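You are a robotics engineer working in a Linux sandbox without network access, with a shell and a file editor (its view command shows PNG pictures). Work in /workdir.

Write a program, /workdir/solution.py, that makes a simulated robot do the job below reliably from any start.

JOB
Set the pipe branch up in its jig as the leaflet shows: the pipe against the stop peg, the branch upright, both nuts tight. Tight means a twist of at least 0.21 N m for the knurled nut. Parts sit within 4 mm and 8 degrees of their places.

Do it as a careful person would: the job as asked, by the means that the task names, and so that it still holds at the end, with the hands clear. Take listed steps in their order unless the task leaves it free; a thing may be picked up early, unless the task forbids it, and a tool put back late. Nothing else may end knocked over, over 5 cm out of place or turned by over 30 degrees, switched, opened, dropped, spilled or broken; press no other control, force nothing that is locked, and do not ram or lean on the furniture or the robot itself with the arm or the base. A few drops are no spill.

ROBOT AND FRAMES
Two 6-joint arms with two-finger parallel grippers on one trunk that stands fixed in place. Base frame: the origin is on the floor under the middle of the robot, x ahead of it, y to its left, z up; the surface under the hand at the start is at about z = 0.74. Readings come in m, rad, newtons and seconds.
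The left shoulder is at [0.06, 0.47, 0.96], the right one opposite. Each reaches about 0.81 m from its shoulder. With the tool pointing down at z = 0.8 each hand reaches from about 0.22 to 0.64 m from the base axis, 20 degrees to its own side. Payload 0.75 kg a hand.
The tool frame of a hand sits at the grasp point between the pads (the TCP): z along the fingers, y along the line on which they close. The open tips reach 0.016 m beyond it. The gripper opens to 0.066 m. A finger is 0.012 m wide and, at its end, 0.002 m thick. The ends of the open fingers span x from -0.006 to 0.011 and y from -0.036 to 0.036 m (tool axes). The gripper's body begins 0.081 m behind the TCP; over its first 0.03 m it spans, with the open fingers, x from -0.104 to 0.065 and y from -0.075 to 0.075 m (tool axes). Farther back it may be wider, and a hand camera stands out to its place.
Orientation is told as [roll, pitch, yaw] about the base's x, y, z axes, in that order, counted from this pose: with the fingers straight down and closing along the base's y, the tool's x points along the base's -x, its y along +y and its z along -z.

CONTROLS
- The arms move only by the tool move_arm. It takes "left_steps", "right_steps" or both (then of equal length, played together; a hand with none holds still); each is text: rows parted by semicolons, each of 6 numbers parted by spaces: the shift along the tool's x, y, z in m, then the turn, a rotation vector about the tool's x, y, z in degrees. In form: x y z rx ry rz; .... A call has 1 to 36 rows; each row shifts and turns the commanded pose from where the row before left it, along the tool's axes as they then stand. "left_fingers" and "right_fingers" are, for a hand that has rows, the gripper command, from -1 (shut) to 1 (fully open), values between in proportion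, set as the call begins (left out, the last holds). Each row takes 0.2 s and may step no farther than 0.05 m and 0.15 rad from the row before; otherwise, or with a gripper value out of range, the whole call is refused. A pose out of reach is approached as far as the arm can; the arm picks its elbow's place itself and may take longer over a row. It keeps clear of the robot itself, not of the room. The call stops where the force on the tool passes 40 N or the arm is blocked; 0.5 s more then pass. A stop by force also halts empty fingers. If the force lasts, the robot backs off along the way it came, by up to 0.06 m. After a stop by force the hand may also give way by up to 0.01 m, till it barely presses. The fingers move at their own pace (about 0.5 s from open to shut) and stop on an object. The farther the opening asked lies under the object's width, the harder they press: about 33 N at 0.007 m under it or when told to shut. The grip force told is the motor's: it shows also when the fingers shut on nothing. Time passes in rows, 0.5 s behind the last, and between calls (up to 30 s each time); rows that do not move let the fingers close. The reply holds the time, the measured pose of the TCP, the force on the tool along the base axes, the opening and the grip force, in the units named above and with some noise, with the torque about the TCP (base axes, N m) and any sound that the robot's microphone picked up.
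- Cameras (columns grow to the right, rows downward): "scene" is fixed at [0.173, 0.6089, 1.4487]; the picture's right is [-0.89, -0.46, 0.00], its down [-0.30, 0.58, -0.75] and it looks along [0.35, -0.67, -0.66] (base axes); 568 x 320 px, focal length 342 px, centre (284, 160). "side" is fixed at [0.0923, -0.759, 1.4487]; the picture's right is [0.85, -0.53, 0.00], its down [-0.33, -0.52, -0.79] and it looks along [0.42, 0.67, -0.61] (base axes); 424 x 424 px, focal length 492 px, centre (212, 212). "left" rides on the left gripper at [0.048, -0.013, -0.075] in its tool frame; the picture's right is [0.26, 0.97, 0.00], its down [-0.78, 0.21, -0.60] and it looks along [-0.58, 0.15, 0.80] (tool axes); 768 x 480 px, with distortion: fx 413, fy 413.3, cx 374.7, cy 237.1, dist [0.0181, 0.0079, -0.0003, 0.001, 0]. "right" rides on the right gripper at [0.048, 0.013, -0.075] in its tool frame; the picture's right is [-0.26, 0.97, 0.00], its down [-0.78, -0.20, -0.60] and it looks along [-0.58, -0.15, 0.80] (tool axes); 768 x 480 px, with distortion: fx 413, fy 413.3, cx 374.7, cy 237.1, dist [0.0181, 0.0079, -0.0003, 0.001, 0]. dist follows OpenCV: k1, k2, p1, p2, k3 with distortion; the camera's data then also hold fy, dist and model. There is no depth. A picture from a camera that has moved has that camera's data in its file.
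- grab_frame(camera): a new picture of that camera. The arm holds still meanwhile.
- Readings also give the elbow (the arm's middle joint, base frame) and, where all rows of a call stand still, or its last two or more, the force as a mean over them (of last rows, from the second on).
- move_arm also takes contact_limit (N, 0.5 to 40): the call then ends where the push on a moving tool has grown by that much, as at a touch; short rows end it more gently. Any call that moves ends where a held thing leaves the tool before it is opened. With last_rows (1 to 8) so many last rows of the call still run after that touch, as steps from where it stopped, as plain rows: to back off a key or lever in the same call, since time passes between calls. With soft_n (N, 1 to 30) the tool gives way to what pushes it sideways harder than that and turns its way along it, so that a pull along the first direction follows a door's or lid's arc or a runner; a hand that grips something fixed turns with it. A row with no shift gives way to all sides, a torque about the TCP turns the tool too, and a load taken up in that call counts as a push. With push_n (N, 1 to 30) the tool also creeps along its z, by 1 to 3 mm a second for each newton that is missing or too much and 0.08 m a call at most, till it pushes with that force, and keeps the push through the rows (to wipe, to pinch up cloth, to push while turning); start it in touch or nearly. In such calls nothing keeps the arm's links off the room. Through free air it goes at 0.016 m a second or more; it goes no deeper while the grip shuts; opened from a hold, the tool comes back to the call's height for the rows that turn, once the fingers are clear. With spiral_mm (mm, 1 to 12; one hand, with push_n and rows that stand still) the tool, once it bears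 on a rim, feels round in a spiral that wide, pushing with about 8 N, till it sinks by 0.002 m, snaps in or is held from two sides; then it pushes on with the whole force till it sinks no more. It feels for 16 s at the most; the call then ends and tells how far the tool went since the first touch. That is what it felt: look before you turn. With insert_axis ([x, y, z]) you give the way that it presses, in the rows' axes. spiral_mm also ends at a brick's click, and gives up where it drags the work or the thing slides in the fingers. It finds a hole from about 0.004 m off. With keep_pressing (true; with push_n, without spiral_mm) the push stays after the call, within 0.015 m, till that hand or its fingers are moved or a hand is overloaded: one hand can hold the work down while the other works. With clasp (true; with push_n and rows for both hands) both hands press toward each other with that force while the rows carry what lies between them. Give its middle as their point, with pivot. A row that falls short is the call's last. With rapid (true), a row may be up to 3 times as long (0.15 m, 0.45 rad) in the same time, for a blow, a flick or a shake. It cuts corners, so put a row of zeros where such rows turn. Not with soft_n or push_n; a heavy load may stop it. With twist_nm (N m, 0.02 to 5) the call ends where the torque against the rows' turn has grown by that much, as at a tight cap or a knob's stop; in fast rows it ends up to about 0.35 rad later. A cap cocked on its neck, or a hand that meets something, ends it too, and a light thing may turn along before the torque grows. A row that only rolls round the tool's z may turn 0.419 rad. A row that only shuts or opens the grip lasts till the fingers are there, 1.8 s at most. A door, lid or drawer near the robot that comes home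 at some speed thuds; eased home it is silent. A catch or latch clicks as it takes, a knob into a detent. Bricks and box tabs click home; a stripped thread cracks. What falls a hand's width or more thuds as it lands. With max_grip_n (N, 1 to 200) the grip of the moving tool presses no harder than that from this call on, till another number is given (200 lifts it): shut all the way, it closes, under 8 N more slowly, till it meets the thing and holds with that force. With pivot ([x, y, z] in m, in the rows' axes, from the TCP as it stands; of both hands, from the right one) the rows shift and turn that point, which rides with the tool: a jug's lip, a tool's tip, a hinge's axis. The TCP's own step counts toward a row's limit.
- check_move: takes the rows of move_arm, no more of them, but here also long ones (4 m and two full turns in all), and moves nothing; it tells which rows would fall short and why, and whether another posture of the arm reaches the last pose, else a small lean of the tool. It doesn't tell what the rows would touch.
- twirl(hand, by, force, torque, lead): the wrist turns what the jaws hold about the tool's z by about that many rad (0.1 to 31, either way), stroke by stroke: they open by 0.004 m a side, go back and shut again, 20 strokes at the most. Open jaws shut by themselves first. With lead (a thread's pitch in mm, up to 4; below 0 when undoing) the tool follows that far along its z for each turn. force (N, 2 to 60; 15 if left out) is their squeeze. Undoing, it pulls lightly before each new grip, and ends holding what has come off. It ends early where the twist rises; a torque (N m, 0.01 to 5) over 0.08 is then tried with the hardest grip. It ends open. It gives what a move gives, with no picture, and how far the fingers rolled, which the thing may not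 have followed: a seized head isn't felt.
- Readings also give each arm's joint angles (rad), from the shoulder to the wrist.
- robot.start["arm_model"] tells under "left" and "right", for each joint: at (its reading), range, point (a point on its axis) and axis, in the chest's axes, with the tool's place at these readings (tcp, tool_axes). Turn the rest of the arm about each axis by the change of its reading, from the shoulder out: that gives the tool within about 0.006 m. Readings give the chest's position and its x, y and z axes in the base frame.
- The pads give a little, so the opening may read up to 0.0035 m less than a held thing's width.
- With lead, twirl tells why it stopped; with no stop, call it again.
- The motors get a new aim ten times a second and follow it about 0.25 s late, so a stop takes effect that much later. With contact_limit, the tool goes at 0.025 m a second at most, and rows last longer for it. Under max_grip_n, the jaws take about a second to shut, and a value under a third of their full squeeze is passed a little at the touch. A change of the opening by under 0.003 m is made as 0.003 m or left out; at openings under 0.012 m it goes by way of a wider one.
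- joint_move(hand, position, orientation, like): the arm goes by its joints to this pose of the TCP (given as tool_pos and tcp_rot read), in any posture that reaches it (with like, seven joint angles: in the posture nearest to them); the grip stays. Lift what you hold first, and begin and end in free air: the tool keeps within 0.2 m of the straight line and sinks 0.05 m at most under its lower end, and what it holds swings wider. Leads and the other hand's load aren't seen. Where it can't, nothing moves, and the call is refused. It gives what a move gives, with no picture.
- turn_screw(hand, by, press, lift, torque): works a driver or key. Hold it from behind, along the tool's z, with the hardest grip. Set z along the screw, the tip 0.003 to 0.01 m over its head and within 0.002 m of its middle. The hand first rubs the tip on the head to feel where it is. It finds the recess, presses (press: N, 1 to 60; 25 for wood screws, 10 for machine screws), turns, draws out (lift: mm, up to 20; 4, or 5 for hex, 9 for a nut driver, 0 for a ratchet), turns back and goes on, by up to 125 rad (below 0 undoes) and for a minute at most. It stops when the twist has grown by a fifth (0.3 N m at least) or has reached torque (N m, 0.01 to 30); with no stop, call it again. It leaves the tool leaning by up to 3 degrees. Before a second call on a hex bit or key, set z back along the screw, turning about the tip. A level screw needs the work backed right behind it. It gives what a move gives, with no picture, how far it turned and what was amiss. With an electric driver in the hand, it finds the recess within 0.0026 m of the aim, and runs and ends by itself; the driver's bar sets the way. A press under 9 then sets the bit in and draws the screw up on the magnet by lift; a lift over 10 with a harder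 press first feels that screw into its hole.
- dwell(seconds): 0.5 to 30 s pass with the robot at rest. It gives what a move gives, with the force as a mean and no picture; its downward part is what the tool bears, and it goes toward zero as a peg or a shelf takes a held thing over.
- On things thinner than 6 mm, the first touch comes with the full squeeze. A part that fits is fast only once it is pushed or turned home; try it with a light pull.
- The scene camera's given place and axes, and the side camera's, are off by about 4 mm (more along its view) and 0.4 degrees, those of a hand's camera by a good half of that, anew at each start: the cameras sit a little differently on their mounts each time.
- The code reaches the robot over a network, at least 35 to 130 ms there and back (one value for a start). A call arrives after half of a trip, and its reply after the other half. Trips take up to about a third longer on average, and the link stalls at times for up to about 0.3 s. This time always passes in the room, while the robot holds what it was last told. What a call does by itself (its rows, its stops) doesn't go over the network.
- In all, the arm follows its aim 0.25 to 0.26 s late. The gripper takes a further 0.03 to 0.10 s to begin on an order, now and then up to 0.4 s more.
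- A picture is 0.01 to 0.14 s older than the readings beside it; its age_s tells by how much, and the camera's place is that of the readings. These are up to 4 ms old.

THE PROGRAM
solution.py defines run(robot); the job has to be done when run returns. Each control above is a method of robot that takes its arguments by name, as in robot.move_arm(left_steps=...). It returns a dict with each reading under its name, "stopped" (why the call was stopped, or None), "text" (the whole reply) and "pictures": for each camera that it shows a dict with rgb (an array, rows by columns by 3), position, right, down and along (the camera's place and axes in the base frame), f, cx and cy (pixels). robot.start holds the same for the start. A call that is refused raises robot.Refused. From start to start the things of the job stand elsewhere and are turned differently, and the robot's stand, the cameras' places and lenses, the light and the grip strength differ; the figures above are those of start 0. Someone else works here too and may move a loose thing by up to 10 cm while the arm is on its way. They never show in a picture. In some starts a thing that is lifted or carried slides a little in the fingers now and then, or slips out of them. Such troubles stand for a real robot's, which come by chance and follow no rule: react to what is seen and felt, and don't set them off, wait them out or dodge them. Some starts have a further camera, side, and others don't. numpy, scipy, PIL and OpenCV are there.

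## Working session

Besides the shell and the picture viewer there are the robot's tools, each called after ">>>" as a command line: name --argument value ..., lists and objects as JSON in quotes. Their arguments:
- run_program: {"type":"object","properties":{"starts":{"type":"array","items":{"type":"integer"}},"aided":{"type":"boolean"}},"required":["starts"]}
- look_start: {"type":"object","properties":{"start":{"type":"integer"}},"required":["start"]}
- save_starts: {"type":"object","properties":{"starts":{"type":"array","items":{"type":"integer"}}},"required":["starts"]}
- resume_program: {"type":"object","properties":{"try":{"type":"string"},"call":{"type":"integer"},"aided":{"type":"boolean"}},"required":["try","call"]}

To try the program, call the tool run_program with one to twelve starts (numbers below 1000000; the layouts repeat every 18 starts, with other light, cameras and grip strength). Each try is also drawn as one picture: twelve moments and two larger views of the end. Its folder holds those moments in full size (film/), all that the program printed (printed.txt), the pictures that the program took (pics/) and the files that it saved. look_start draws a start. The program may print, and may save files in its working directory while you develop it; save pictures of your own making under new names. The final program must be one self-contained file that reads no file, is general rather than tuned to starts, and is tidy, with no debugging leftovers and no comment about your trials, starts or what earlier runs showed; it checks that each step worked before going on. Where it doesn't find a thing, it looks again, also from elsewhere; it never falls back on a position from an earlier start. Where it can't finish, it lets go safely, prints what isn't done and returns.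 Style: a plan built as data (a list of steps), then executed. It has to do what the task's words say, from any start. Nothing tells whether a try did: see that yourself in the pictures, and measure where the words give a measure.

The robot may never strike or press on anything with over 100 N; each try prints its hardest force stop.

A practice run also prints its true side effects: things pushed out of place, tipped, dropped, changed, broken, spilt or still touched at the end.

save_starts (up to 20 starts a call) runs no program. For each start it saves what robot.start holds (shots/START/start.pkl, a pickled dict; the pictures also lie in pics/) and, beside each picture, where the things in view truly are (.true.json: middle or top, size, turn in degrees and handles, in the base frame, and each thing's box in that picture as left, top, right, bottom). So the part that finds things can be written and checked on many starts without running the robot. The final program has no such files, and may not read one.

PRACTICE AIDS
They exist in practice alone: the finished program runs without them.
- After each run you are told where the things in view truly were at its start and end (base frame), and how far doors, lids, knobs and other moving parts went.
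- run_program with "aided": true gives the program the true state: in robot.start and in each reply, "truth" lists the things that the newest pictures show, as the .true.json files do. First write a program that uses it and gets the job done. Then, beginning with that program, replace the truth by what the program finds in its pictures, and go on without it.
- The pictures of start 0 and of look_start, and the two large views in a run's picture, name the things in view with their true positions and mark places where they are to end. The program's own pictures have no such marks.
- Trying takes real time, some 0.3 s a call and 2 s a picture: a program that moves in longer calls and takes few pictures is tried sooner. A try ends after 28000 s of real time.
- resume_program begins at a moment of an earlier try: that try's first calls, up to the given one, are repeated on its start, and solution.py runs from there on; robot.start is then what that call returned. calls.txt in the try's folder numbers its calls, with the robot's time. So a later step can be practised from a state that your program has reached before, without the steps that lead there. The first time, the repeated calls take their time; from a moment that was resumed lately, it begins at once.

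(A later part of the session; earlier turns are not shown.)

```bash
cd /workdir; cat src/50_search* src/60_plan*
```

```text
# ---------------------------------------------------------------- finding things by their colour

# Colours are told against the table's wood, as Picture.colours gives them.
HUES = {"wood": (0, 0), "orange": (0.56, -0.55), "red": (0.9, 0.28), "grey": (-0.16, 0.3), "brass": (0.07, -0.42),
        "blue": (-0.6, 0.74), "brown": (0.15, -0.06)}
TINTS = {"orange": ("orange", -3, 3), "red": ("red", -3, 3), "brass": ("brass", -3, 3), "blue": ("blue", -3, 3),
         "grey": ("grey", -3, 0.25), "dark": ("grey", -3, -0.2), "light": ("grey", -0.55, 3), "wood": ("wood", -3, 3)}
WORK_AREA = np.array([[-0.29, -0.54], [0.33, 0.48]])


def wood_colour(views):
    colours = np.vstack([v.picture.colours[::4, ::4][v.picture.open_view[::4, ::4] > 0] for v in views], dtype=np.float32)
    return np.median(colours[(colours[:, 0] - colours[:, 1] > 0.25) & (colours[:, 2] > 3.7)], axis=0)


def tinted(view, tint):
    """How far each pixel of a view has a tint."""
    hue, darkest, lightest = TINTS[tint]
    colours = view.picture.colours - view.arm.wood
    near = {name: 1 / ((colours[..., 0] - a) ** 2 + (colours[..., 1] - b) ** 2 + 0.003) ** 3
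            for name, (a, b) in HUES.items()}
    shade = np.clip(np.minimum(colours[..., 2] - darkest, lightest - colours[..., 2]) / 0.3 + 0.5, 0, 1)
    return near[hue] / sum(near.values()) * shade


class Stain:
    """How much of a tint a set of views shows at points of the world, but for known bodies."""

    def __init__(self, views, tint, known=(), trim=1):
        self.views, self.masks = views, []
        for view in views:
            seen = view.picture.open_view.copy()
            for shape, at in known:
                pixels = view.picture.project(carry(inverse(view.camera) @ at, shape.skin))
                if pixels.min() > -1e4:
                    outline = cv2.convexHull(np.rint(pixels).astype(np.int32))
                    cv2.fillConvexPoly(seen, outline, 0)
                    cv2.polylines(seen, [outline], True, 0, 9)
            mask = cv2.erode(tinted(view, tint), np.ones((trim, trim), np.uint8))
            self.masks.append(np.dstack([mask * seen, seen]).astype(np.float32))

    def counts(self, points):
        """For each point, how many views show the tint there and how many show the point at all."""
        total = 0
        for view, mask in zip(self.views, self.masks):
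            pixels = view.picture.project(carry(inverse(view.camera), points)).astype(np.float32)
            total = total + cv2.remap(mask, pixels, None, cv2.INTER_NEAREST)
        return total[..., 0], total[..., 1]

    def share(self, points):
        showing, seen = self.counts(points)
        return showing / (seen + 0.2)


def laid(spots, points):
    """The points as they lie at each of the spots (x, y, heading)."""
    c, s = np.cos(spots[:, 2:]), np.sin(spots[:, 2:])
    x, y, z = points.T
    return np.stack([spots[:, :1] + c * x - s * y, spots[:, 1:2] + s * x + c * y, z + 0 * c], -1)


def climb(score, spots, reach, count):
    """Takes the best spots that lie apart and improves each by trial; returns them with their scores."""
    rng = np.random.default_rng(0)
    picked = []
    for spot in spots[np.argsort(-score(spots))[:300]]:
        if len(picked) < count and all(np.hypot(*(spot - other)[:2]) > 2.5 * reach[0] for other in picked):
            picked.append(spot)
    picked = np.array(picked)
    for width in (1, 0.7, 0.5, 0.3, 0.2):
        trials = picked[:, None] + width * np.vstack([np.zeros(3), rng.normal(size=(24, 3))]) * reach
        scores = score(trials.reshape(-1, 3)).reshape(len(picked), -1)
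        picked = trials[np.arange(len(picked)), scores.argmax(1)]
    return picked, scores.max(1)


def plate_step(view):
    """The step that lays the jig's plate over the blue patch in a view, and how well it then covers it."""
    stain = Stain([view], "blue")
    top = JIG.skin[np.abs(JIG.skin[:, 2] - PLATE_TOP * MM) < 1.5 * MM]
    top = some(top, 250)

    def score(spots):
        blue, seen = stain.counts(laid(spots, top))
        return (2 * blue - seen).mean(1)

    spots = np.random.default_rng(0).uniform(-1, 1, (3000, 3)) * [0.15, 0.2, 0.25]
    spots, scores = climb(score, spots, np.array([0.012, 0.012, 0.08]), 4)
    x, y, angle = spots[scores.argmax()]
    return np.array([x, y, 0, 0, 0, angle]), scores.max()


def table_grid(area, step):
    return np.stack(np.meshgrid(*(np.arange(a, b, step) for a, b in area.T), indexing="ij"), -1)


def filling(stain, kind, rest, spots):
    """How well the tint fills a part, resting like this at each of the spots, and ends round it."""
    inside, halo = some(carry(rest, kind.shape.skin), 60), carry(rest, kind.shape.halo)
    halo = some(halo[halo[:, 2] > inside[:, 2].min()], 60)
    return stain.share(laid(spots, inside)).mean(1) - stain.share(laid(spots, halo)).mean(1)


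def likely_poses(stain, kind, rest, area, count):
    """Poses in the area, with their scores, at which a part that rests like this would explain the tint."""
    middle = carry(rest, kind.shape.middle)
    cells = table_grid(area, 6 * MM)
    cells = some(cells[stain.share(np.dstack([cells, np.full(cells.shape[:2], middle[2])])) > 0.4], 500)
    if not len(cells):
        return []
    headings = np.arange(1 if lean(rest) % np.pi < 0.1 and np.ptp(kind.shape.box[:, :2], axis=0).std() < MM else 12)
    spots = np.array([(*(cell - carry(rot_z(a), middle)[:2]), a) for cell in cells for a in headings * 30 * DEG])
    spots, scores = climb(partial(filling, stain, kind, rest), spots, np.array([0.005, 0.005, 0.15 * (len(headings) > 1)]), count)
    return [(value, shift(x, y) @ rot_z(angle) @ rest) for (x, y, angle), value in zip(spots, scores)]


# ---------------------------------------------------------------- what stands on the table

MAP_AREA = np.array([[-0.36, -0.66], [0.45, 0.6]])
CELL = 3 * MM
CELLS = table_grid(MAP_AREA, CELL)


class Ground:
    """A map of how high things stand on the table."""

    def __init__(self, heights):
        self.heights, self.widened = heights.astype(np.float32), {}

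    @staticmethod
    def cells(points):
        index = np.rint((points[..., :2] - MAP_AREA[0]) / CELL).astype(int)
        return tuple(np.clip(index[..., k], 0, CELLS.shape[k] - 1) for k in (0, 1))

    @classmethod
    def of_bodies(cls, bodies):
        heights = np.zeros(CELLS.shape[:2])
        for shape, at in bodies:
            points = carry(at, shape.skin)
            np.maximum.at(heights, cls.cells(points), points[:, 2])
        return cls(heights)

    @classmethod
    def of_views(cls, views, known, top=0.27):
        """Whatever is not table in any view is taken to stand there, as high as that goes on."""
        bare = Stain(views, "wood", known, trim=5)
        heights = np.zeros(CELLS.shape[:2])
        standing = np.ones(heights.shape, bool)
        for z in np.r_[np.arange(0.002, 0.06, 0.005), np.arange(0.06, top, 0.015)]:
            if not standing.any():
                break
            points = np.c_[CELLS[standing], np.full(standing.sum(), z)]
            points = np.resize(points, (len(points) // 1000 + 1, 1000, 3))
            free, seen = (c.ravel()[:standing.sum()] for c in bare.counts(points))
            standing[standing] = (free < 0.5 + 0.1 * seen) & (seen > (0.5 if z < 0.1 else -1))
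            heights[standing] = z
        return cls(cv2.medianBlur(heights.astype(np.float32), 3))

    def wider(self, margin):
        if margin not in self.widened:
            size = 2 * round(margin / CELL) + 1
            self.widened[margin] = cv2.dilate(self.heights, cv2.getStructuringElement(cv2.MORPH_ELLIPSE, (size, size)))
        return self.widened[margin]

    def plus(self, other):
        return Ground(np.maximum(self.heights, other.heights))

    def without(self, body):
        return Ground(self.heights * (Ground.of_bodies([body]).wider(12 * MM) == 0))

    def depth(self, points, margin):
        """How deep the lowest of each row of points lies in the ground, widened by a margin."""
        return (self.wider(margin)[self.cells(points)] - points[..., 2]).max(-1)


# ---------------------------------------------------------------- choosing grips

STAND_OFF = 0.07        # how far the hand stands back from a grip when it looks
TRANSFER = 4.0          # the cost of picking a part up and putting it down


def opening_for(width):
    return min(width + 14 * MM, WIDEST)


def placed(poses, points):
    return points @ np.swapaxes(poses[:, :3, :3], 1, 2) + poses[:, None, :3, 3]


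def crowding(hands, opening, known, seen):
    """The cost of the hand's nearness to known bodies and to whatever else was seen; infinite for a clash."""
    fingers, body = placed(hands, finger_points(opening)), placed(hands, HAND_POINTS)
    clash = (known.depth(fingers, 3 * MM) > -1.2 * MM) | (known.depth(body, 9 * MM) > -5 * MM)
    cost = np.where(clash, np.inf, 0)
    for ground, points, margin, above, weight in ((known, fingers, 6, 1, 1), (known, body, 21, 20, 1.5),
                                                  (seen, fingers, 0, 0, 3), (seen, fingers, 6, 0, 1),
                                                  (seen, body, 9, 5, 3), (seen, body, 21, 20, 1)):
        cost += weight * np.clip((ground.depth(points, margin * MM) / MM + above) / (above + 10), 0, 1.5)
    return cost


def hand_costs(arm, hands, opening, mass, known, seen, rise, back=STAND_OFF):
    """What it costs to grip with the hand at each pose, from where it also has to rise and back off."""
    cost = np.full(len(hands), np.inf)
    tilt, roll = np.arccos(np.clip(-hands[:, 2, 2], -1, 1)), np.abs(np.arcsin(np.clip(hands[:, 2, 1], -1, 1)))
    open_ = np.flatnonzero((tilt < 58 * DEG) & (roll < 36 * DEG))
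    hands = hands[open_]
    room = np.min([arm.room(h) for h in (hands, hands @ shift(z=-back), shift(z=rise) @ hands)], axis=0)
    open_, hands, room = open_[room > 0], hands[room > 0], room[room > 0]
    if len(open_):
        joints = arm.joints_for(hands)
        cost[open_] = ((tilt[open_] / (40 * DEG)) ** 2 + (roll[open_] / (22 * DEG)) ** 2
                       + 2 * np.clip(1 - room / 0.25, 0, 1) ** 2 + 0.15 * np.abs(joints[:, 5])
                       + 400 * np.maximum(0.016 - reserve(joints, mass), 0) + crowding(hands, opening, known, seen))
    return cost


@dataclass
class Halt:
    """A pose at which a part may be picked up or put down, and what is round it."""
    at: np.ndarray
    known: Ground
    seen: Ground
    rise: float = 0.04
    sweep: int = 0          # through how many twins the hand has to turn on from there, clockwise
    cost: float = 0.0

    def grip_costs(self, arm, kind):
        """Costs by twin and grip."""
        hands = self.at @ kind.twins[:, None] @ kind.grips

        def costs(*clearances):
            out = np.empty(hands.shape[:2])
            for width in set(kind.widths):
                these = kind.widths == width
                out[:, these] = hand_costs(arm, hands[:, these].reshape(-1, 4, 4), opening_for(width), kind.mass,
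                                           self.known, self.seen, *clearances).reshape(len(hands), -1)
            return out

        turning = costs(0.01, 0) if self.sweep else None
        worst = np.max([costs(self.rise)] + [np.roll(turning, k + 1, axis=0) for k in range(self.sweep)], axis=0)
        return worst + kind.costs / 2 + self.cost


@dataclass
class Transfer:
    """One arm takes a part by a grip, given in the part's frame, from one halt to another, where it lies at goal."""
    arm: Arm
    grip: np.ndarray
    width: float
    start: Halt
    end: Halt
    goal: np.ndarray
    cost: float
    final: bool


def first_transfer(arms, kind, start, ends, between=(), shunned=(), direct=True):
    """The first move of the cheapest way from the halt start to one of the halts ends; None if there is no way."""
    halts, count = [*ends, *between], len(ends)
    taking = np.array([start.grip_costs(arm, kind) for arm in arms])
    giving = np.array([[halt.grip_costs(arm, kind) for arm in arms] for halt in halts], np.float32)
    for hand in shunned:
        apart = np.abs(start.at @ kind.twins[:, None] @ kind.grips - hand)
        taking += 2 * ((apart[..., :3, :3].max((2, 3)) < 0.3) & (apart[..., :3, 3].max(2) < 8 * MM))
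    costs = giving.min(2)
    remaining = np.where(np.arange(len(halts)) < count, 0, np.inf)
    for _ in range(6):
        onward = (remaining[:, None, None] + costs).min(0)
        remaining[count:] = TRANSFER + (costs[count:] + onward).min((1, 2), initial=np.inf)
    remaining[:count] = 0 if direct else np.inf
    total = taking.min(1) + costs + remaining[:, None, None]
    if np.isinf(total.min()):
        return None
    halt, arm, grip = np.unravel_index(total.argmin(), total.shape)
    taken, given = (kind.twins[c[arm, :, grip].argmin()] for c in (taking, giving[halt]))
    return Transfer(arms[arm], taken @ kind.grips[grip], kind.widths[grip], start, halts[halt],
                    halts[halt].at @ given @ inverse(taken), float(total.min()), final=halt < count)


def best_push(arm, kind, start):
    """The cost, the first pose of the shut hand and the shift of a push that turns a long part outwards."""
    out, (length, width) = arm.outwards(start.at[:3, 3]), kind.shape.box[1, :2]
    along, aside = (start.at[:3, k] * np.sign(start.at[:3, k] @ out) * [1, 1, 0] for k in (0, 1))
    poses = np.array([at_mm(z=1.8 + 5.3 * np.sin(t)) @ rot_z(np.arctan2(out[1], out[0]) + b) @ rot_y(-t) @ TOOL_DOWN
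                      for t, b in np.array(list(product(range(0, 50, 3), range(-40, 41, 10)))) * DEG]) @ inverse(TIP)
    pushes = []
    for end, depth in product((1, -1), (30, 20)):
        hands = shift(*start.at[:3, 3] * [1, 1, 0] + end * (0.7 * length * along - (width + 12 * MM) * aside)) @ poses
        way = shift(*end * (depth + 7) * MM * aside)
        costs = sum(hand_costs(arm, h, 0, 0, start.known, start.seen, 0.02) for h in (hands, way @ hands))
        costs -= 4 * end * hands[:, :3, 2] @ aside + 0.3 * depth
        pushes.append((costs.min(), hands[costs.argmin()], way))
    return min(pushes, key=lambda push: push[0])
```

```bash
cd /workdir; cat src/70_bench*
```

```text
# ---------------------------------------------------------------- the bench: getting about and finding things

TABLE_HEIGHT = 0.74
# Points of the table, in the base frame, that the left hand looks at; the right takes their mirror images.
SURVEY = [(0.36, 0.2), (0.33, 0.0), (0.55, 0.0), (0.62, 0.2), (0.58, 0.42), (0.42, 0.45), (0.28, 0.38)]
SIGHT = unit(np.array([0, -0.27, 1]))       # a line of sight that the fingers leave free, in the camera's frame
SHELF_FRONT, SHELF_TOP = 0.175, 0.115       # the robot's own shelf, ahead of its middle and above the table
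FRONT = np.array([[0.29, -0.35], [0.42, 0.35]])     # the strip, in the base frame, where parts are handed over


class GiveUp(Exception):
    """The job cannot be finished."""


class Part:
    """A part, and what is believed of its pose: in the world, or in the hand that holds it."""

    def __init__(self, kind, belief):
        self.kind, self.guess = kind, belief.add(np.eye(4), doubt(1, 1))
        self.holder = None
        self.found = False

    @property
    def at(self):
        return self.guess.value if self.holder is None else self.holder.hand @ self.guess.value

    @property
    def body(self):
        return self.kind.shape, self.at


def lying_doubt(kind, at, scale=1.0):
    """How far a part that was spotted by its colour may be from that pose; off the table it may also lean."""
    if kind is PIPE:
        return scale ** 2 * doubt([5, 3, 5], [10, 3, 2])
    level, spin = inverse(at) @ shift(*carry(at, kind.shape.middle)), 20 if kind is SADDLE else 7
    if carry(at, kind.shape.skin)[:, 2].min() > 8 * MM:
        return scale ** 2 * doubt(3, [5, 5, spin], level)
    return scale ** 2 * doubt([3, 3, 1], [0.7, 0.7, spin], level)


def rests_at(kind, place):
    """The ways in which a part can lie at a place, on the table or on the jig's plate."""
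    on_plate = ((place > JIG.box[0]) & (place < JIG.box[1]))[:2].all()
    return at_mm(z=PLATE_TOP * on_plate) @ kind.rests


def untried(kind, leads, tried, count=3):
    """The first few leads that lie apart from the places tried, to which theirs are added."""
    for lead in leads:
        place = carry(lead, kind.shape.middle)[:2]
        if count and all(np.linalg.norm(place - other) > 0.025 for other in tried):
            count -= 1
            tried.append(place)
            yield lead


class Bench:
    """Both arms, and what they have seen of the table."""

    def __init__(self, robot):
        self.robot, self.belief = robot, Belief()
        self.base = self.belief.add(shift(-0.5, 0.02, -TABLE_HEIGHT), doubt([50, 60, 3], [0.3, 0.3, 2]))
        self.arms = [Arm(robot, name, self.belief, self.base) for name in ("right", "left")]
        self.active = None
        self.fitted = []            # the parts that sit in the jig
        self.overview = []          # the views of the last survey
        self.tried = {}             # for each kind, the places of the leads from it that have been followed
        self.claimed = []           # the bodies of the parts that were found in it
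        self.clutter = Ground.of_bodies([])
        self.jig = Ground.of_bodies(self.bodies())

    def bodies(self, but=None):
        return [(JIG, np.eye(4))] + [part.body for part in self.fitted if part is not but]

    # getting about

    def park(self, arm):
        home = self.base.value @ shift(*arm.shoulder[:2], 1.1) @ shift(0.2) @ TOOL_DOWN
        self.go(arm, home)

    def use(self, arm):
        if self.active not in (None, arm):
            self.park(self.active)
        self.active = arm

    def travel(self, arm, goal, fingers=None):
        self.use(arm)
        self.go(arm, goal, fingers)

    def go(self, arm, goal, fingers=None):
        """Takes the hand to a pose by the lowest way that is clear."""
        ground = self.clutter.plus(self.jig)
        points = [HAND_POINTS, finger_points(arm.opening)]
        if arm.load:
            points.append(carry(arm.load.guess.value, some(arm.load.kind.shape.skin, 150)))
        end = arm.joints_for(goal)
        if np.isnan(end).any():
            raise Trouble("the place is out of reach")
        ways = []
        for height, reach in ((0, 1), (0.1, 0.58), (0.14, 0.57), (0.18, 0.55), (0.24, 0.48), (0.32, 0.35)):
            stops = [q for q in (self.raised(arm, h, height, reach) for h in (arm.hand, goal))
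                     if height and not np.isnan(q).any()] + [end]
            hands = np.array([arm.hand_at(q) for q in (arm.joints, *arm.path_through(stops))])
            swept = placed(hands, np.vstack(points))
            depth = np.array([ground.depth(swept, margin * MM) for margin in (0, 9, 18)])
            gone = np.r_[0, np.cumsum(np.linalg.norm(np.diff(hands[:, :3, 3], axis=0), axis=1))]
            allowed = np.maximum(depth[:, :1] - 0.4 * gone, depth[:, -1:] - 0.4 * (gone[-1] - gone))
            ways.append(((depth - np.maximum(allowed, -0.03)).max(), stops))
            if ways[-1][0] < 4 * MM:
                break
        arm.swing(min(ways, key=lambda way: way[0])[1], fingers=fingers)

    def raised(self, arm, hand, height, reach):
        """The joints with the hand at least so high and its wrist at most so far from the shoulder."""
        hand = shift(z=max(height - hand[2, 3], 0)) @ hand
        out = carry(hand, -HAND * UP) - carry(self.base.value, arm.shoulder)
        excess = np.hypot(*out[:2]) - np.sqrt(max(reach ** 2 - out[2] ** 2, 0.04))
        return arm.joints_for(shift(*-max(excess, 0) * unit(out[:2])) @ hand)

    # looking

    def snap(self, arm):
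        return View(arm, self.robot.grab_frame(camera=arm.name)["pictures"][arm.name])

    def look(self, arm, *parts):
        """Takes a picture and learns from the jig and from these parts; returns their fits."""
        view = self.snap(arm)
        others = [part for part in (*self.fitted, arm.load, *parts) if part]
        view.check_jig([part.body for part in dict.fromkeys(others)])
        return [view.check_part(part, [(JIG, np.eye(4))] + [p.body for p in dict.fromkeys(others) if p is not part], 3)
                for part in parts]

    def viewpoint(self, arm, target, distance, tilt, aside):
        """The pose, nearest to a wanted tilt and bearing, from which the camera looks at a point."""
        spot = carry(arm.mount.value, distance * SIGHT)
        bearing = np.arctan2(*arm.outwards(target)[1::-1])
        choices = np.array(list(product(np.arange(-20, 60, 4), np.arange(-80, 81, 10)))) * DEG
        hands = np.array([shift(*target) @ rot_z(bearing + b) @ rot_y(-t) @ TOOL_DOWN @ shift(*-spot)
                          for t, b in choices])
        points = placed(hands, np.vstack([HAND_POINTS, finger_points(WIDEST)]))
        cost = (np.abs(choices - [tilt, aside]) @ [1, 0.6] + 10 * (arm.room(hands) < 0.04)
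                + 10 * (self.jig.depth(points, 21 * MM) > -0.025)
                + 10 * np.clip(self.clutter.depth(points, 21 * MM) + 0.025, 0, 0.2))
        return hands[cost.argmin()], cost.min()

    def overlook(self, arm, target, distance, tilt, aside):
        hand, cost = self.viewpoint(arm, target, distance, tilt, aside)
        if cost > 10:
            return []
        try:
            self.travel(arm, hand, WIDEST)
        except Trouble:
            return []
        view = self.snap(arm)
        view.check_mount()
        return [view]

    def study(self, target, distance, tilt=10 * DEG, asides=(-35 * DEG, 35 * DEG)):
        """Views of a point from several sides, by the arm that is best placed."""
        arm = min(self.arms, key=lambda a: sum(self.viewpoint(a, target, distance, tilt, b)[1] for b in asides)
                  - 0.5 * (a is self.active))
        views = []
        for aside in asides:
            for view in self.overlook(arm, target, distance, tilt, aside):
                view.check_jig([part.body for part in self.fitted])
                views.append(view)
        return views

    def calibrate(self, views):
        """Learns from views of the jig where one arm's camera truly is; tells whether they then agree."""
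        screens = [part.body for part in self.fitted]
        covers = [plate_step(view.resume())[1] for view in views]
        views = [views[k] for k in np.argsort(covers)[::-1] if covers[k] > 0.25]
        unsure = self.belief.cov.copy()
        for view in views:
            if view.resume().discover_jig(plate_step(view)[0]).good:
                view.check_jig(screens)
        self.belief.cov = unsure
        return sum(view.resume().check_jig(screens).good for view in views) >= max(2, 0.6 * len(views))

    def survey(self, aside=0.0):
        """Looks the whole table over with both hands; tells whether both have found their bearings."""
        self.overview, self.tried, self.claimed = [], {}, []
        for arm in sorted(self.arms, key=lambda a: a is not self.active):
            targets = carry(self.base.value, [(x, -arm.sign * y, TABLE_HEIGHT) for x, y in SURVEY])
            views = [view for target in targets for view in self.overlook(arm, target, 0.43, -20 * DEG, aside)]
            if not arm.calibrated:
                arm.wood = wood_colour(views)
                arm.calibrated = self.calibrate(views)
            self.overview += views
        for view in self.overview:
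            view.resume().check_jig([part.body for part in self.fitted], 3)
        self.clutter = Ground.of_views(self.overview, self.bodies())
        shelf = Ground(SHELF_TOP * (CELLS[..., 0] < self.base.value[0, 3] + SHELF_FRONT))
        self.jig = Ground.of_bodies(self.bodies()).plus(shelf)
        return all(arm.calibrated for arm in self.arms)

    # finding parts

    @property
    def work_area(self):
        return np.maximum(WORK_AREA, [self.base.value[0, 3] + SHELF_FRONT, -1])

    def leads(self, kind, views, area, rests, claimed=()):
        """Likely poses of a kind of part, the best first."""
        stain = Stain(views, kind.tint, [*claimed, *(part.body for part in self.fitted)])
        found = [lead for rest in rests for lead in likely_poses(stain, kind, rest, area, 10)]
        return [at for score, at in sorted(found, key=lambda lead: -lead[0]) if score > 0.3]

    def shown(self, part, views, least=0.42):
        """Learns from the views where a part is; tells whether they show it."""
        fits = [view.resume().check_part(part, self.bodies(but=part), 2) for view in views]
        fits = [found for found in fits if found.count >= 20]
        return bool(fits) and np.average([f.support for f in fits], weights=[f.count for f in fits]) > least

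    def rivals(self, kind, views, poses, scale, shape=None):
        """How well the views support a part near each of the poses, and the poses to which each view draws it."""
        fits = [[view.resume().try_pose(shape or kind.shape, at, lying_doubt(kind, at, scale), self.bodies())
                 for at in poses] for view in views]
        return (np.array([[f.score for f in row] for row in fits]).sum(0),
                np.array([[view.camera @ f.at for f in row] for view, row in zip(views, fits)]))

    def identify(self, part, views, lead):
        """Fits a part to the views near a lead, lying in any way; tells by how much that way beats the others."""
        kind, middle = part.kind, carry(lead, part.kind.shape.middle)
        area = middle[:2] + np.array([[-0.03], [0.03]])
        poses = [lead] + [at for rest in rests_at(kind, middle) for at in self.leads(kind, views, area, [rest])[:2]]
        scores, drawn = self.rivals(kind, views, poses, 1)
        best = poses[scores.argmax()]
        margin = scores.max() - scores[[abs(lean(at) - lean(best)) > 1 for at in poses]].max(initial=0)
        if kind is PIPE:
            poses = drawn.reshape(-1, 4, 4)
            best, margin = poses[self.rivals(kind, views, poses, 0.3)[0].argmax()], np.inf
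        self.belief.reset(part.guess, best, lying_doubt(kind, best))
        found = self.shown(part, views)
        if len(kind.lookalikes) > 1:
            poses = part.at @ kind.lookalikes
            best = poses[self.rivals(kind, views, poses, 0.7, PIPE_HOLE if kind is PIPE else None)[0].argmax()]
            self.belief.reset(part.guess, best, lying_doubt(kind, best, 0.7))
            found = self.shown(part, views)
        ring = carry(part.at, kind.shape.halo)[None] * [1, 1, 0]
        table, seen = Stain(views, "wood", [*self.bodies(), part.body]).counts(ring)
        return margin if found and (table.sum() > 0.72 * seen.sum() or seen.mean() < 0.3) else None

    def inspect(self, part, lead):
        """Looks closely at a lead, and from lower down if it is in doubt; returns the views if they show the part."""
        shape = part.kind.shape
        views = self.study(carry(lead, shape.middle), max(0.26, 2.7 * shape.radius))
        margin = self.identify(part, views, lead) if views else None
        if margin is not None and margin < 20:
            margin = self.identify(part, views + self.study(carry(part.at, shape.middle), 0.17, 35 * DEG), part.at)
        return None if margin is None else views

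    def surveyed(self, kind, rests):
        """The best leads from the last survey that have not been followed yet."""
        leads = self.leads(kind, self.overview, self.work_area, rests, self.claimed)
        return untried(kind, leads, self.tried.setdefault(kind.name, []))

    def search(self, part):
        """Leads from ever wider searches."""
        kind = part.kind
        if not part.found:
            yield from self.surveyed(kind, kind.rests[:1])
        else:
            middle = carry(part.at, kind.shape.middle) * [1, 1, 0]
            yield part.at
            views = self.study(middle, 0.38, -10 * DEG, np.array([-45, 0, 45]) * DEG)
            for area, rests in ((middle[:2] + np.array([[-0.16], [0.16]]), kind.rests),
                                (JIG.box[:, :2], rests_at(kind, JIG.middle))):
                yield from untried(kind, self.leads(kind, views, area, rests), [])
        for aside in (0, 35 * DEG):
            self.survey(aside)
            yield from self.surveyed(kind, kind.rests)
            yield from self.surveyed(kind, rests_at(kind, JIG.middle))

    def find(self, part):
        """Locates a loose part; returns close views of it."""
        for lead in self.search(part):
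            views = self.inspect(part, lead)
            if views:
                if not part.found:
                    self.claimed.append(part.body)
                part.found = True
                return views
        raise GiveUp(f"no {part.kind.name} is to be seen")
```

```bash
cd /workdir; cat src/80_work* src/90_run*
```

```text
# ---------------------------------------------------------------- handling parts

PITCH = 1.25 * MM
TIGHT = 0.26        # the twist in N m, beyond the arm's own friction, that a nut has to withstand ...
STALLS = 3          # ... under so many fresh grips
# How far a held part may have slid in the fingers, in mm and degrees: hardly, a little, a long way.
SLIDES = [([0.5, 0.1, 0.5], [0.3, 1, 0.3]), ([3, 0.3, 3], [2, 6, 2]), ([8, 0.4, 8], [3, 16, 3])]


@dataclass
class Step:
    """One part of the leaflet: its place on the jig, and how it goes there."""
    name: str
    kind: Kind
    place: np.ndarray
    entry: float = 0        # from how far above its landing it is guided, in mm
    on: str = None          # the loose part that guides it
    proud: float = 0        # how far above its place it lands, in mm
    aside: tuple = (0, 0, 0)        # from where it is brought up against a stop before it is lowered, in mm
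    finish: str = None      # what is done with it once it has landed, before the hand lets go
    sweeps: tuple = (0,)    # see Halt; the longest first


def built_up(steps):
    return Ground.of_bodies([(step.kind.shape, step.place) for step in steps])


class Fitter(Bench):
    """Takes parts from the table to their places."""

    def __init__(self, robot, plan):
        super().__init__(robot)
        self.steps = {step.name: step for step in plan}
        self.parts = {step.name: Part(step.kind, self.belief) for step in plan}

    def seat(self, step):
        """A step's place, moved with the mouth of the part that guides it."""
        if not step.on or self.parts[step.on] not in self.fitted:
            return step.place
        mouth = step.place[:3, 3] + step.entry * MM * UP
        moved = carry(self.parts[step.on].at @ inverse(self.steps[step.on].place), mouth * UP)
        return shift(*(moved - mouth) * [1, 1, 0]) @ step.place

    # planning

    def resting_places(self, step, around):
        """Halts at which a part can be put down to take it by another grip or with the other hand."""
        kind, ground = step.kind, around.plus(self.jig)
        if kind is PIPE:
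            clear_of_stop = at_mm(*2 * np.array(step.aside)) @ step.place
            return [Halt(clear_of_stop @ roll, self.jig, around, 0.03) for roll in ROLLS[1:]]
        spots = table_grid(FRONT + self.base.value[:2, 3], 0.02).reshape(-1, 2)
        free = cv2.distanceTransform((ground.heights < 4 * MM).astype(np.uint8), cv2.DIST_L2, 5) * CELL
        room = np.minimum(free[Ground.cells(spots)], 0.09)
        middle = carry(self.base.value, (0.36, 0, 0))[:2]
        halts = []
        for wanted in (middle, middle + (-0.04, -0.12), middle + (-0.04, 0.12)):
            spot = spots[(np.linalg.norm(spots - wanted, axis=1) - 3 * room).argmin()]
            for number, rest in enumerate(kind.rests):
                centred = shift(*-carry(rest, kind.shape.middle)[:2]) @ rest
                turned = 1 if kind.round and lean(rest) % np.pi < 0.1 else 12
                for at in shift(*spot) @ turns(turned) @ centred:
                    if ground.depth(carry(at, kind.shape.skin), 15 * MM) < 2 * MM:
                        halts.append(Halt(at, self.jig, around, cost=0.5 + 2 * (number > 0)))
        return halts

    def surroundings(self, part, views):
        near = Ground.of_views(views, self.bodies() + [part.body], top=0.06)
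        sunk = min(carry(part.at, part.kind.shape.skin)[:, 2].min(), 0)
        return Halt(shift(z=-sunk) @ part.at, self.jig, self.clutter.without(part.body).plus(near))

    def choose(self, part, step, start, shunned, direct=True):
        """The next transfer on a part's way to its place."""
        rise, seen = (step.entry + step.proud) * MM + 0.03, self.clutter.without(part.body)
        ends = [Halt(self.seat(step), self.jig, seen, rise, sweep, rank) for rank, sweep in enumerate(step.sweeps)]
        if self.threaded(part, step):
            return first_transfer(self.arms, part.kind, ends[-1], ends)
        transfer = first_transfer(self.arms, part.kind, start, ends, (), shunned, direct)
        if transfer is None or transfer.cost > TRANSFER + 1:
            between = self.resting_places(step, start.seen)
            transfer = first_transfer(self.arms, part.kind, start, ends, between, shunned, direct)
        return transfer

    def hemmed_in(self, step):
        """Whether a step's part stands where the parts that go in before it would bar the way to it."""
        built = self.jig.plus(built_up(takewhile(lambda other: other is not step, self.steps.values())))
        for lead in self.leads(step.kind, self.overview, self.work_area, step.kind.rests[:1])[:1]:
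            seen = self.clutter.without((step.kind.shape, lead))
            now, later = (min(Halt(lead, jig, seen).grip_costs(arm, step.kind).min() for arm in self.arms)
                          for jig in (self.jig, built))
            return later > now + 3
        return False

    # picking up

    def glance(self, arm, part):
        """Looks once more at a part that the hand is nearing."""
        self.belief.fade(part.guess, 1, lying_doubt(part.kind, part.at, 0.2))
        if not self.look(arm, part)[0].good:
            raise Trouble(f"the {part.kind.name} is no longer where it was")

    def swivel(self, part, start):
        """Pushes one end of a long part that no grip suits, so that it points more at the nearer shoulder."""
        arm = min(self.arms, key=lambda a: np.linalg.norm(a.outwards(part.at[:3, 3])))
        cost, hand, way = best_push(arm, part.kind, start)
        if part.kind not in (STRAP, VEE) or np.isinf(cost):
            raise Trouble(f"no hand can take the {part.kind.name} to its place")
        self.travel(arm, shift(z=0.035) @ hand @ shift(z=-0.02), 0.03)
        self.glance(arm, part)
        hand = shift(*(part.at - start.at)[:2, 3]) @ hand
        arm.set_fingers(0)
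        arm.hover(hand, 8 * MM)
        arm.creep(hand, TIP[:3, 3], 1.5 * MM)
        arm.glide(way @ hand, pace=0.003)
        arm.glide(shift(z=0.01) @ arm.hand @ shift(z=-0.04))
        self.clutter = self.clutter.without(part.body)

    def pick(self, part, transfer):
        arm, grip = transfer.arm, transfer.grip
        self.travel(arm, part.at @ grip @ shift(z=-STAND_OFF), opening_for(transfer.width))
        self.glance(arm, part)
        arm.glide(part.at @ grip @ shift(z=-0.03))
        self.glance(arm, part)
        hand = part.at @ grip
        arm.hover(hand, 6 * MM)
        arm.creep(hand, PINCH[:3, 3], 1.1 * MM)
        slip = step_of(inverse(arm.hand @ PINCH) @ hand @ PINCH) * [1, 0, 1, 0, 1, 0]
        arm.width = transfer.width
        arm.set_fingers(0)
        if not arm.gripping:
            raise Trouble(f"the fingers did not close on the {part.kind.name}")
        self.clutter = self.clutter.without(part.body)
        held = PINCH @ nudge(slip) @ inverse(grip @ PINCH)
        unsure = doubt([1.2, 0.4, 1.2], [1.5, 2.5, 1.5], inverse(held) @ PINCH)
        self.belief.reset(part.guess, held, unsure)
        part.holder, arm.load = arm, part
        arm.lift(transfer.start.rise)
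        self.check_load(arm)

    def sees_load(self, arm, *others):
        """Learns anew how the part sits in the fingers, where it may have slid, and where other parts are."""
        part = arm.load
        pinch = inverse(part.guess.value) @ PINCH
        for other in others:
            self.belief.fade(other.guess, 1, doubt([1, 1, 0.2], 1.5))
        for millimetres, degrees in (*SLIDES, SLIDES[-1]):
            self.belief.fade(part.guess, 1, doubt(millimetres, degrees, pinch))
            if self.look(arm, *others, part)[-1].plain:
                return True
        return False

    def check_load(self, arm, *others):
        if not (arm.gripping and self.sees_load(arm, *others)):
            raise Trouble(f"the {arm.load.kind.name} is not to be seen in the fingers")

    # putting down

    def engaged(self, arm, goal, entry):
        """The pose of the hand at which its load has just begun to engage on its way to a goal."""
        return shift(z=entry - MM) @ goal @ inverse(arm.load.guess.value)

    def bring(self, arm, goal, entry, base=(), aside=np.zeros(3)):
        """Brings the load to just above where it begins to engage; goal() is the pose at which it is to end."""
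        above = shift(*aside + 0.03 * UP) @ self.engaged(arm, goal(), entry)
        if np.hypot(*(above @ PINCH - arm.hand @ PINCH)[:2, 3]) < 0.02 and arm.load.kind is PIPE:
            arm.glide(above, pace=0.008)
        else:
            self.travel(arm, above)
        self.check_load(arm, *base)
        arm.hover(self.engaged(arm, goal(), entry), 12 * MM, aside)
        self.check_load(arm, *base)
        arm.creep(self.engaged(arm, goal(), entry), arm.load.guess.value[:3, 3], (0.6 if entry else 1.0) * MM, 3.5 * MM)

    def sink(self, arm, goal, entry, firmly=False):
        """Lowers the load till it bears; where it hangs above its goal, stirs it to find the way in."""
        shifts, stirs = 3 * firmly, [2, 3, 4, 5][:2 + 2 * firmly]
        for _ in range(60):
            foot, height = arm.load.guess.value[:3, 3], (arm.load.at - goal)[2, 3]
            aside, _, turns = arm.miss(self.engaged(arm, goal, entry), foot)
            guided, bearing = height < entry - 2.5 * MM, arm.force[2] > LIGHT
            if not arm.gripping or height < -6 * MM or (bearing and height < 2 * MM):
                return
            if guided and arm.force[2] < (FIRM if firmly else 1.5 * LIGHT):
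                arm.push(foot, -np.clip(height, 2 * MM, 4 * MM) * UP, ALL_JOINTS)
            elif not guided and not bearing:
                arm.lower(2 * MM, 0.7 * turns * (aside > 0.7 * MM))
            elif not guided and shifts and aside > 0.5 * MM:
                shifts -= 1
                arm.inch(turns)
            elif stirs and (guided or firmly):
                arm.stir(foot, stirs.pop(0) * MM)
            else:
                return
            if arm.force[2] > 1.5 * LIGHT and (arm.load.at - goal)[2, 3] > 2 * MM:
                self.sees_load(arm)

    def ease(self, arm):
        """Takes the push off what the hand bears on."""
        if arm.lag[2] < 2 * MM:
            arm.inch(arm.dip(arm.lag[2] - 4 * MM))

    def unload(self, arm):
        part = arm.load
        if part:
            self.belief.reset(part.guess, part.at, doubt(1.2, 2))
            part.holder = arm.load = None

    def let_go(self, arm):
        """Opens the fingers as far as there is room, and backs off."""
        self.ease(arm)
        self.unload(arm)
        ground, opening = self.jig.plus(self.clutter), opening_for(arm.width)
        wider = min(opening + 12 * MM, WIDEST)
        if ground.depth(carry(arm.hand, finger_points(wider)), 3 * MM) < -MM:
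            opening = wider
        arm.set_fingers(max(opening, min(arm.opening + 10 * MM, WIDEST)))
        arm.glide(arm.hand @ shift(z=-0.03), pace=0.006)
        arm.glide(shift(z=0.01) @ arm.hand @ shift(z=-0.03))

    def set_down(self, arm, goal):
        part = arm.load
        self.bring(arm, lambda: goal, 0)
        self.sink(arm, goal, 0)
        self.let_go(arm)
        if goal[2, 3] < PIPE_AXIS * MM / 2:
            self.clutter = self.clutter.plus(Ground.of_bodies([part.body]))

    def insert(self, part, step, transfer):
        arm, entry = transfer.arm, step.entry * MM
        twin = inverse(transfer.end.at) @ transfer.goal
        base = [self.parts[step.on]] if step.on else []

        def goal():
            sight = unit((arm.hand @ arm.mount.value)[:3, 2] * [1, 1, 0])
            return shift(*farther * MM * sight) @ at_mm(z=step.proud) @ self.seat(step) @ twin

        # A single camera errs most along its line of sight, so later tries aim a little to either side on it.
        for farther in (0, 0, 0.8, -0.8, 1.5, -1.5):
            self.bring(arm, goal, entry, base, np.array(step.aside) * MM)
            with suppress(Trouble):
                self.sink(arm, goal(), entry, firmly=entry > 0 and not base)
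            self.check_load(arm)
            height = (part.at - goal())[2, 3]
            if height < np.clip(0.4 * entry, 3 * MM, 6 * MM):
                break
            arm.lift(max(entry + 0.02 - height, 0.01), pace=0.004)
        else:
            raise Trouble(f"the {step.name} does not go into its place")
        if step.finish:
            getattr(self, step.finish)(part, step, transfer)
        self.let_go(arm)

    # finishing touches

    def plumb(self, part, step, transfer):
        """Moves the load, and with it the loose parts under it, into the line of its place."""
        self.ease(transfer.arm)
        for _ in range(6):
            aside = (step.place - part.at)[:3, 3] * [1, 1, 0]
            if np.linalg.norm(aside) < 0.9 * MM:
                return
            with suppress(Trouble):
                transfer.arm.push(part.guess.value[:3, 3], 0.7 * unit(aside) * min(np.linalg.norm(aside), 2 * MM))

    def screw(self, part, step, transfer):
        """Turns a nut down its stud, stroke by stroke, till fresh grips can no longer turn it."""
        arm, axis = transfer.arm, step.place[:3, 3]
        stroke = -2 * np.pi * transfer.end.sweep / len(part.kind.twins)
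        height, angle, stalls, running = part.at[2, 3] - axis[2], 0.0, 0, []
        self.ease(arm)
        self.unload(arm)
        for count in range(int(14 * MM / PITCH * 2 * np.pi / -stroke)):
            hand = shift(z=height) @ transfer.goal @ transfer.grip
            arm.check(arm.circle(hand, axis, angle, 0, opening_for(transfer.width)))
            if count % 4 == 0 or angle > 0.9 * stroke:
                self.belief.reset(part.guess, shift(z=height) @ step.place, doubt([0.3, 0.3, 1.5], [1, 1, 0]))
                if self.look(arm, part)[0].good:
                    height = max(part.at[2, 3] - axis[2], 0)
            if stalls == STALLS:
                return
            arm.creep(hand, PINCH[:3, 3], 2.5 * MM)
            seated = height < 1.5 * MM
            stopped = arm.circle(shift(z=-1.5 * MM) @ hand, axis, 0, max(stroke, -0.6) if stalls else stroke, 0,
                                 0.005 if seated else 0.015, twist_nm=TIGHT)
            if not arm.gripping:
                break
            angle = heading(arm.hand @ inverse(hand))
            height = max(height + PITCH * angle / (2 * np.pi), 0)
            running += [] if stopped else [arm.moment[2]]
            stalls += seated and ("torque" in stopped if stopped else running[-1] > np.median(running) + 0.85 * TIGHT)
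        raise Trouble(f"the {step.name} does not screw down")

    def threaded(self, part, step):
        """Whether a nut has caught its thread."""
        off = (part.at - step.place)[:3, 3]
        return step.finish == "screw" and np.hypot(*off[:2]) < 3 * MM and abs(off[2]) < (step.proud + 3) * MM

    def screw_on(self, part, step, transfer):
        """Takes a fresh hold of a nut that is on its thread, and goes on screwing."""
        arm = transfer.arm
        hand = shift(z=(part.at - step.place)[2, 3]) @ transfer.goal @ transfer.grip
        self.travel(arm, hand @ shift(z=-STAND_OFF), opening_for(transfer.width))
        self.glance(arm, part)
        arm.width = transfer.width
        arm.glide(hand @ shift(z=-0.012), pace=0.008)
        self.screw(part, step, transfer)
        self.let_go(arm)

    # one step of the leaflet

    def in_place(self, part, step, share=1.0):
        distance, angle = part.kind.misfit(part.at, step.place)
        return distance < share * 3.2 * MM and angle < share * 6.5 * DEG

    def sits(self, part, step):
        """Looks whether a part is in its place, from two more sides where that is not plain."""
        if self.look(self.active, part)[0].good and self.in_place(part, step, 0.7):
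            return True
        self.belief.fade(part.guess, 1, doubt(1.5, 2))
        return self.shown(part, self.study(self.seat(step)[:3, 3], 0.2), 0.33) and self.in_place(part, step)

    def free_hand(self, origin):
        """Frees the working hand after trouble; what it still holds goes back to where it was picked up."""
        arm = self.active
        with suppress(Trouble):
            arm.set_fingers(None)
        for _ in range(2):
            with suppress(Trouble):
                if arm.load and arm.gripping:
                    arm.lift(0.03, pace=0.006)
                    return self.set_down(arm, origin)
        with suppress(Trouble):
            if arm.load and arm.gripping:
                self.sink(arm, shift(z=origin[2, 3] - arm.load.at[2, 3]) @ arm.load.at, 0)
        with suppress(Trouble):
            self.let_go(arm)

    def advance(self, part, step, shunned, early):
        """Takes a part one stage on its way; tells whether that was the last."""
        views = self.find(part)
        if self.in_place(part, step) and step.finish != "screw":
            return True
        start = self.surroundings(part, views)
        transfer = self.choose(part, step, start, shunned, not early)
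        if transfer is None:
            self.swivel(part, start)
            return False
        origin = part.at
        try:
            if self.threaded(part, step):
                self.screw_on(part, step, transfer)
            elif transfer.final:
                self.pick(part, transfer)
                self.insert(part, step, transfer)
            else:
                self.pick(part, transfer)
                self.set_down(transfer.arm, transfer.goal)
        except Trouble:
            shunned.append(origin @ transfer.grip)
            self.free_hand(origin)
            raise
        return early or transfer.final

    def do(self, step, early=False):
        """Puts a step's part in its place, or, early, only where it can be had later."""
        part, shunned, trouble = self.parts[step.name], [], f"the {step.name} does not stay in its place"
        for _ in range(14):
            try:
                if not self.advance(part, step, shunned, early):
                    continue
                if early:
                    return
                if self.sits(part, step):
                    self.fitted.append(part)
                    self.jig = self.jig.plus(built_up([step]))
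                    return
            except Trouble as error:
                trouble = error
        raise GiveUp(trouble)

    def review(self):
        """Looks the work over; returns the names of the steps whose parts are not seen in their places."""
        views = self.study(PIPE_AXIS * MM * UP, 0.33) if self.fitted else []
        missing = []
        for name, step in self.steps.items():
            part = self.parts[name]
            self.belief.fade(part.guess, 1, doubt(1.5, 2))
            if part not in self.fitted or not (self.shown(part, views, 0.33) and self.in_place(part, step)
                                               or self.sits(part, step)):
                missing.append(name)
        return missing

    def withdraw(self):
        """Takes both hands clear of the work."""
        for arm in self.arms:
            for _ in range(3):
                with suppress(Trouble):
                    self.park(arm)
                    break


# ---------------------------------------------------------------- the leaflet

STRAP_TOP = HEEL_TOP + 10.2
THREAD = 7.8        # how far above the strap a nut meets its thread
SADDLE_FOOT = PIPE_AXIS + PIPE_RADIUS - 8.1
BRANCH_FOOT = SADDLE_FOOT + 16.3


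def strap(name, y):
    return Step(name, STRAP, at_mm(STUD_X - 2.5, y, HEEL_TOP + 0.4), STUD_TOP - HEEL_TOP)


def nut(name, y):
    return Step(name, NUT, at_mm(STUD_X, y, STRAP_TOP), STUD_TOP - STRAP_TOP - THREAD, proud=THREAD,
                finish="screw", sweeps=(5, 4, 3, 2))


PLAN = [
    Step("right vee block", VEE, at_mm(0, -DOWEL_Y, PLATE_TOP), 15),
    Step("left vee block", VEE, at_mm(0, DOWEL_Y, PLATE_TOP), 15),
    Step("stop peg", PEG, at_mm(0, PEG_Y, PLATE_TOP - 14), 14),
    Step("pipe", PIPE, at_mm(0, -0.5, PIPE_AXIS) @ rot_z(90 * DEG), aside=(0, 5, 0)),
    Step("saddle", SADDLE, at_mm(0, -0.5, SADDLE_FOOT) @ rot_z(90 * DEG), 8.2, on="pipe"),
    strap("right strap", -STUD_Y),
    strap("left strap", STUD_Y),
    nut("right nut", -STUD_Y),
    nut("left nut", STUD_Y),
    Step("branch pipe", BRANCH, at_mm(0, -0.5, BRANCH_FOOT), 13.6, on="saddle", finish="plumb"),
    Step("flange", FLANGE, at_mm(0, -0.5, BRANCH_FOOT + 48), 12, on="branch pipe", finish="plumb"),
]


def begin(fitter):
    """Finds the jig, and frees the parts that the work would hem in."""
    for arm in fitter.arms:
        arm.settle()
    fitter.withdraw()
    if not any(fitter.survey(aside * DEG) for aside in (0, 35, -35)):
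        raise GiveUp("the jig is not in sight")
    for step in PLAN:
        if fitter.hemmed_in(step):
            with suppress(GiveUp):
                fitter.do(step, early=True)


def run(robot):
    fitter = Fitter(robot, PLAN)
    try:
        begin(fitter)
        for step in PLAN:
            fitter.do(step)
    except GiveUp as reason:
        print(f"Stopped: {reason}.")
    missing = fitter.review()
    fitter.withdraw()
    print(f"Not done: {', '.join(missing)}." if missing else "The pipe branch is set up in its jig.")
```

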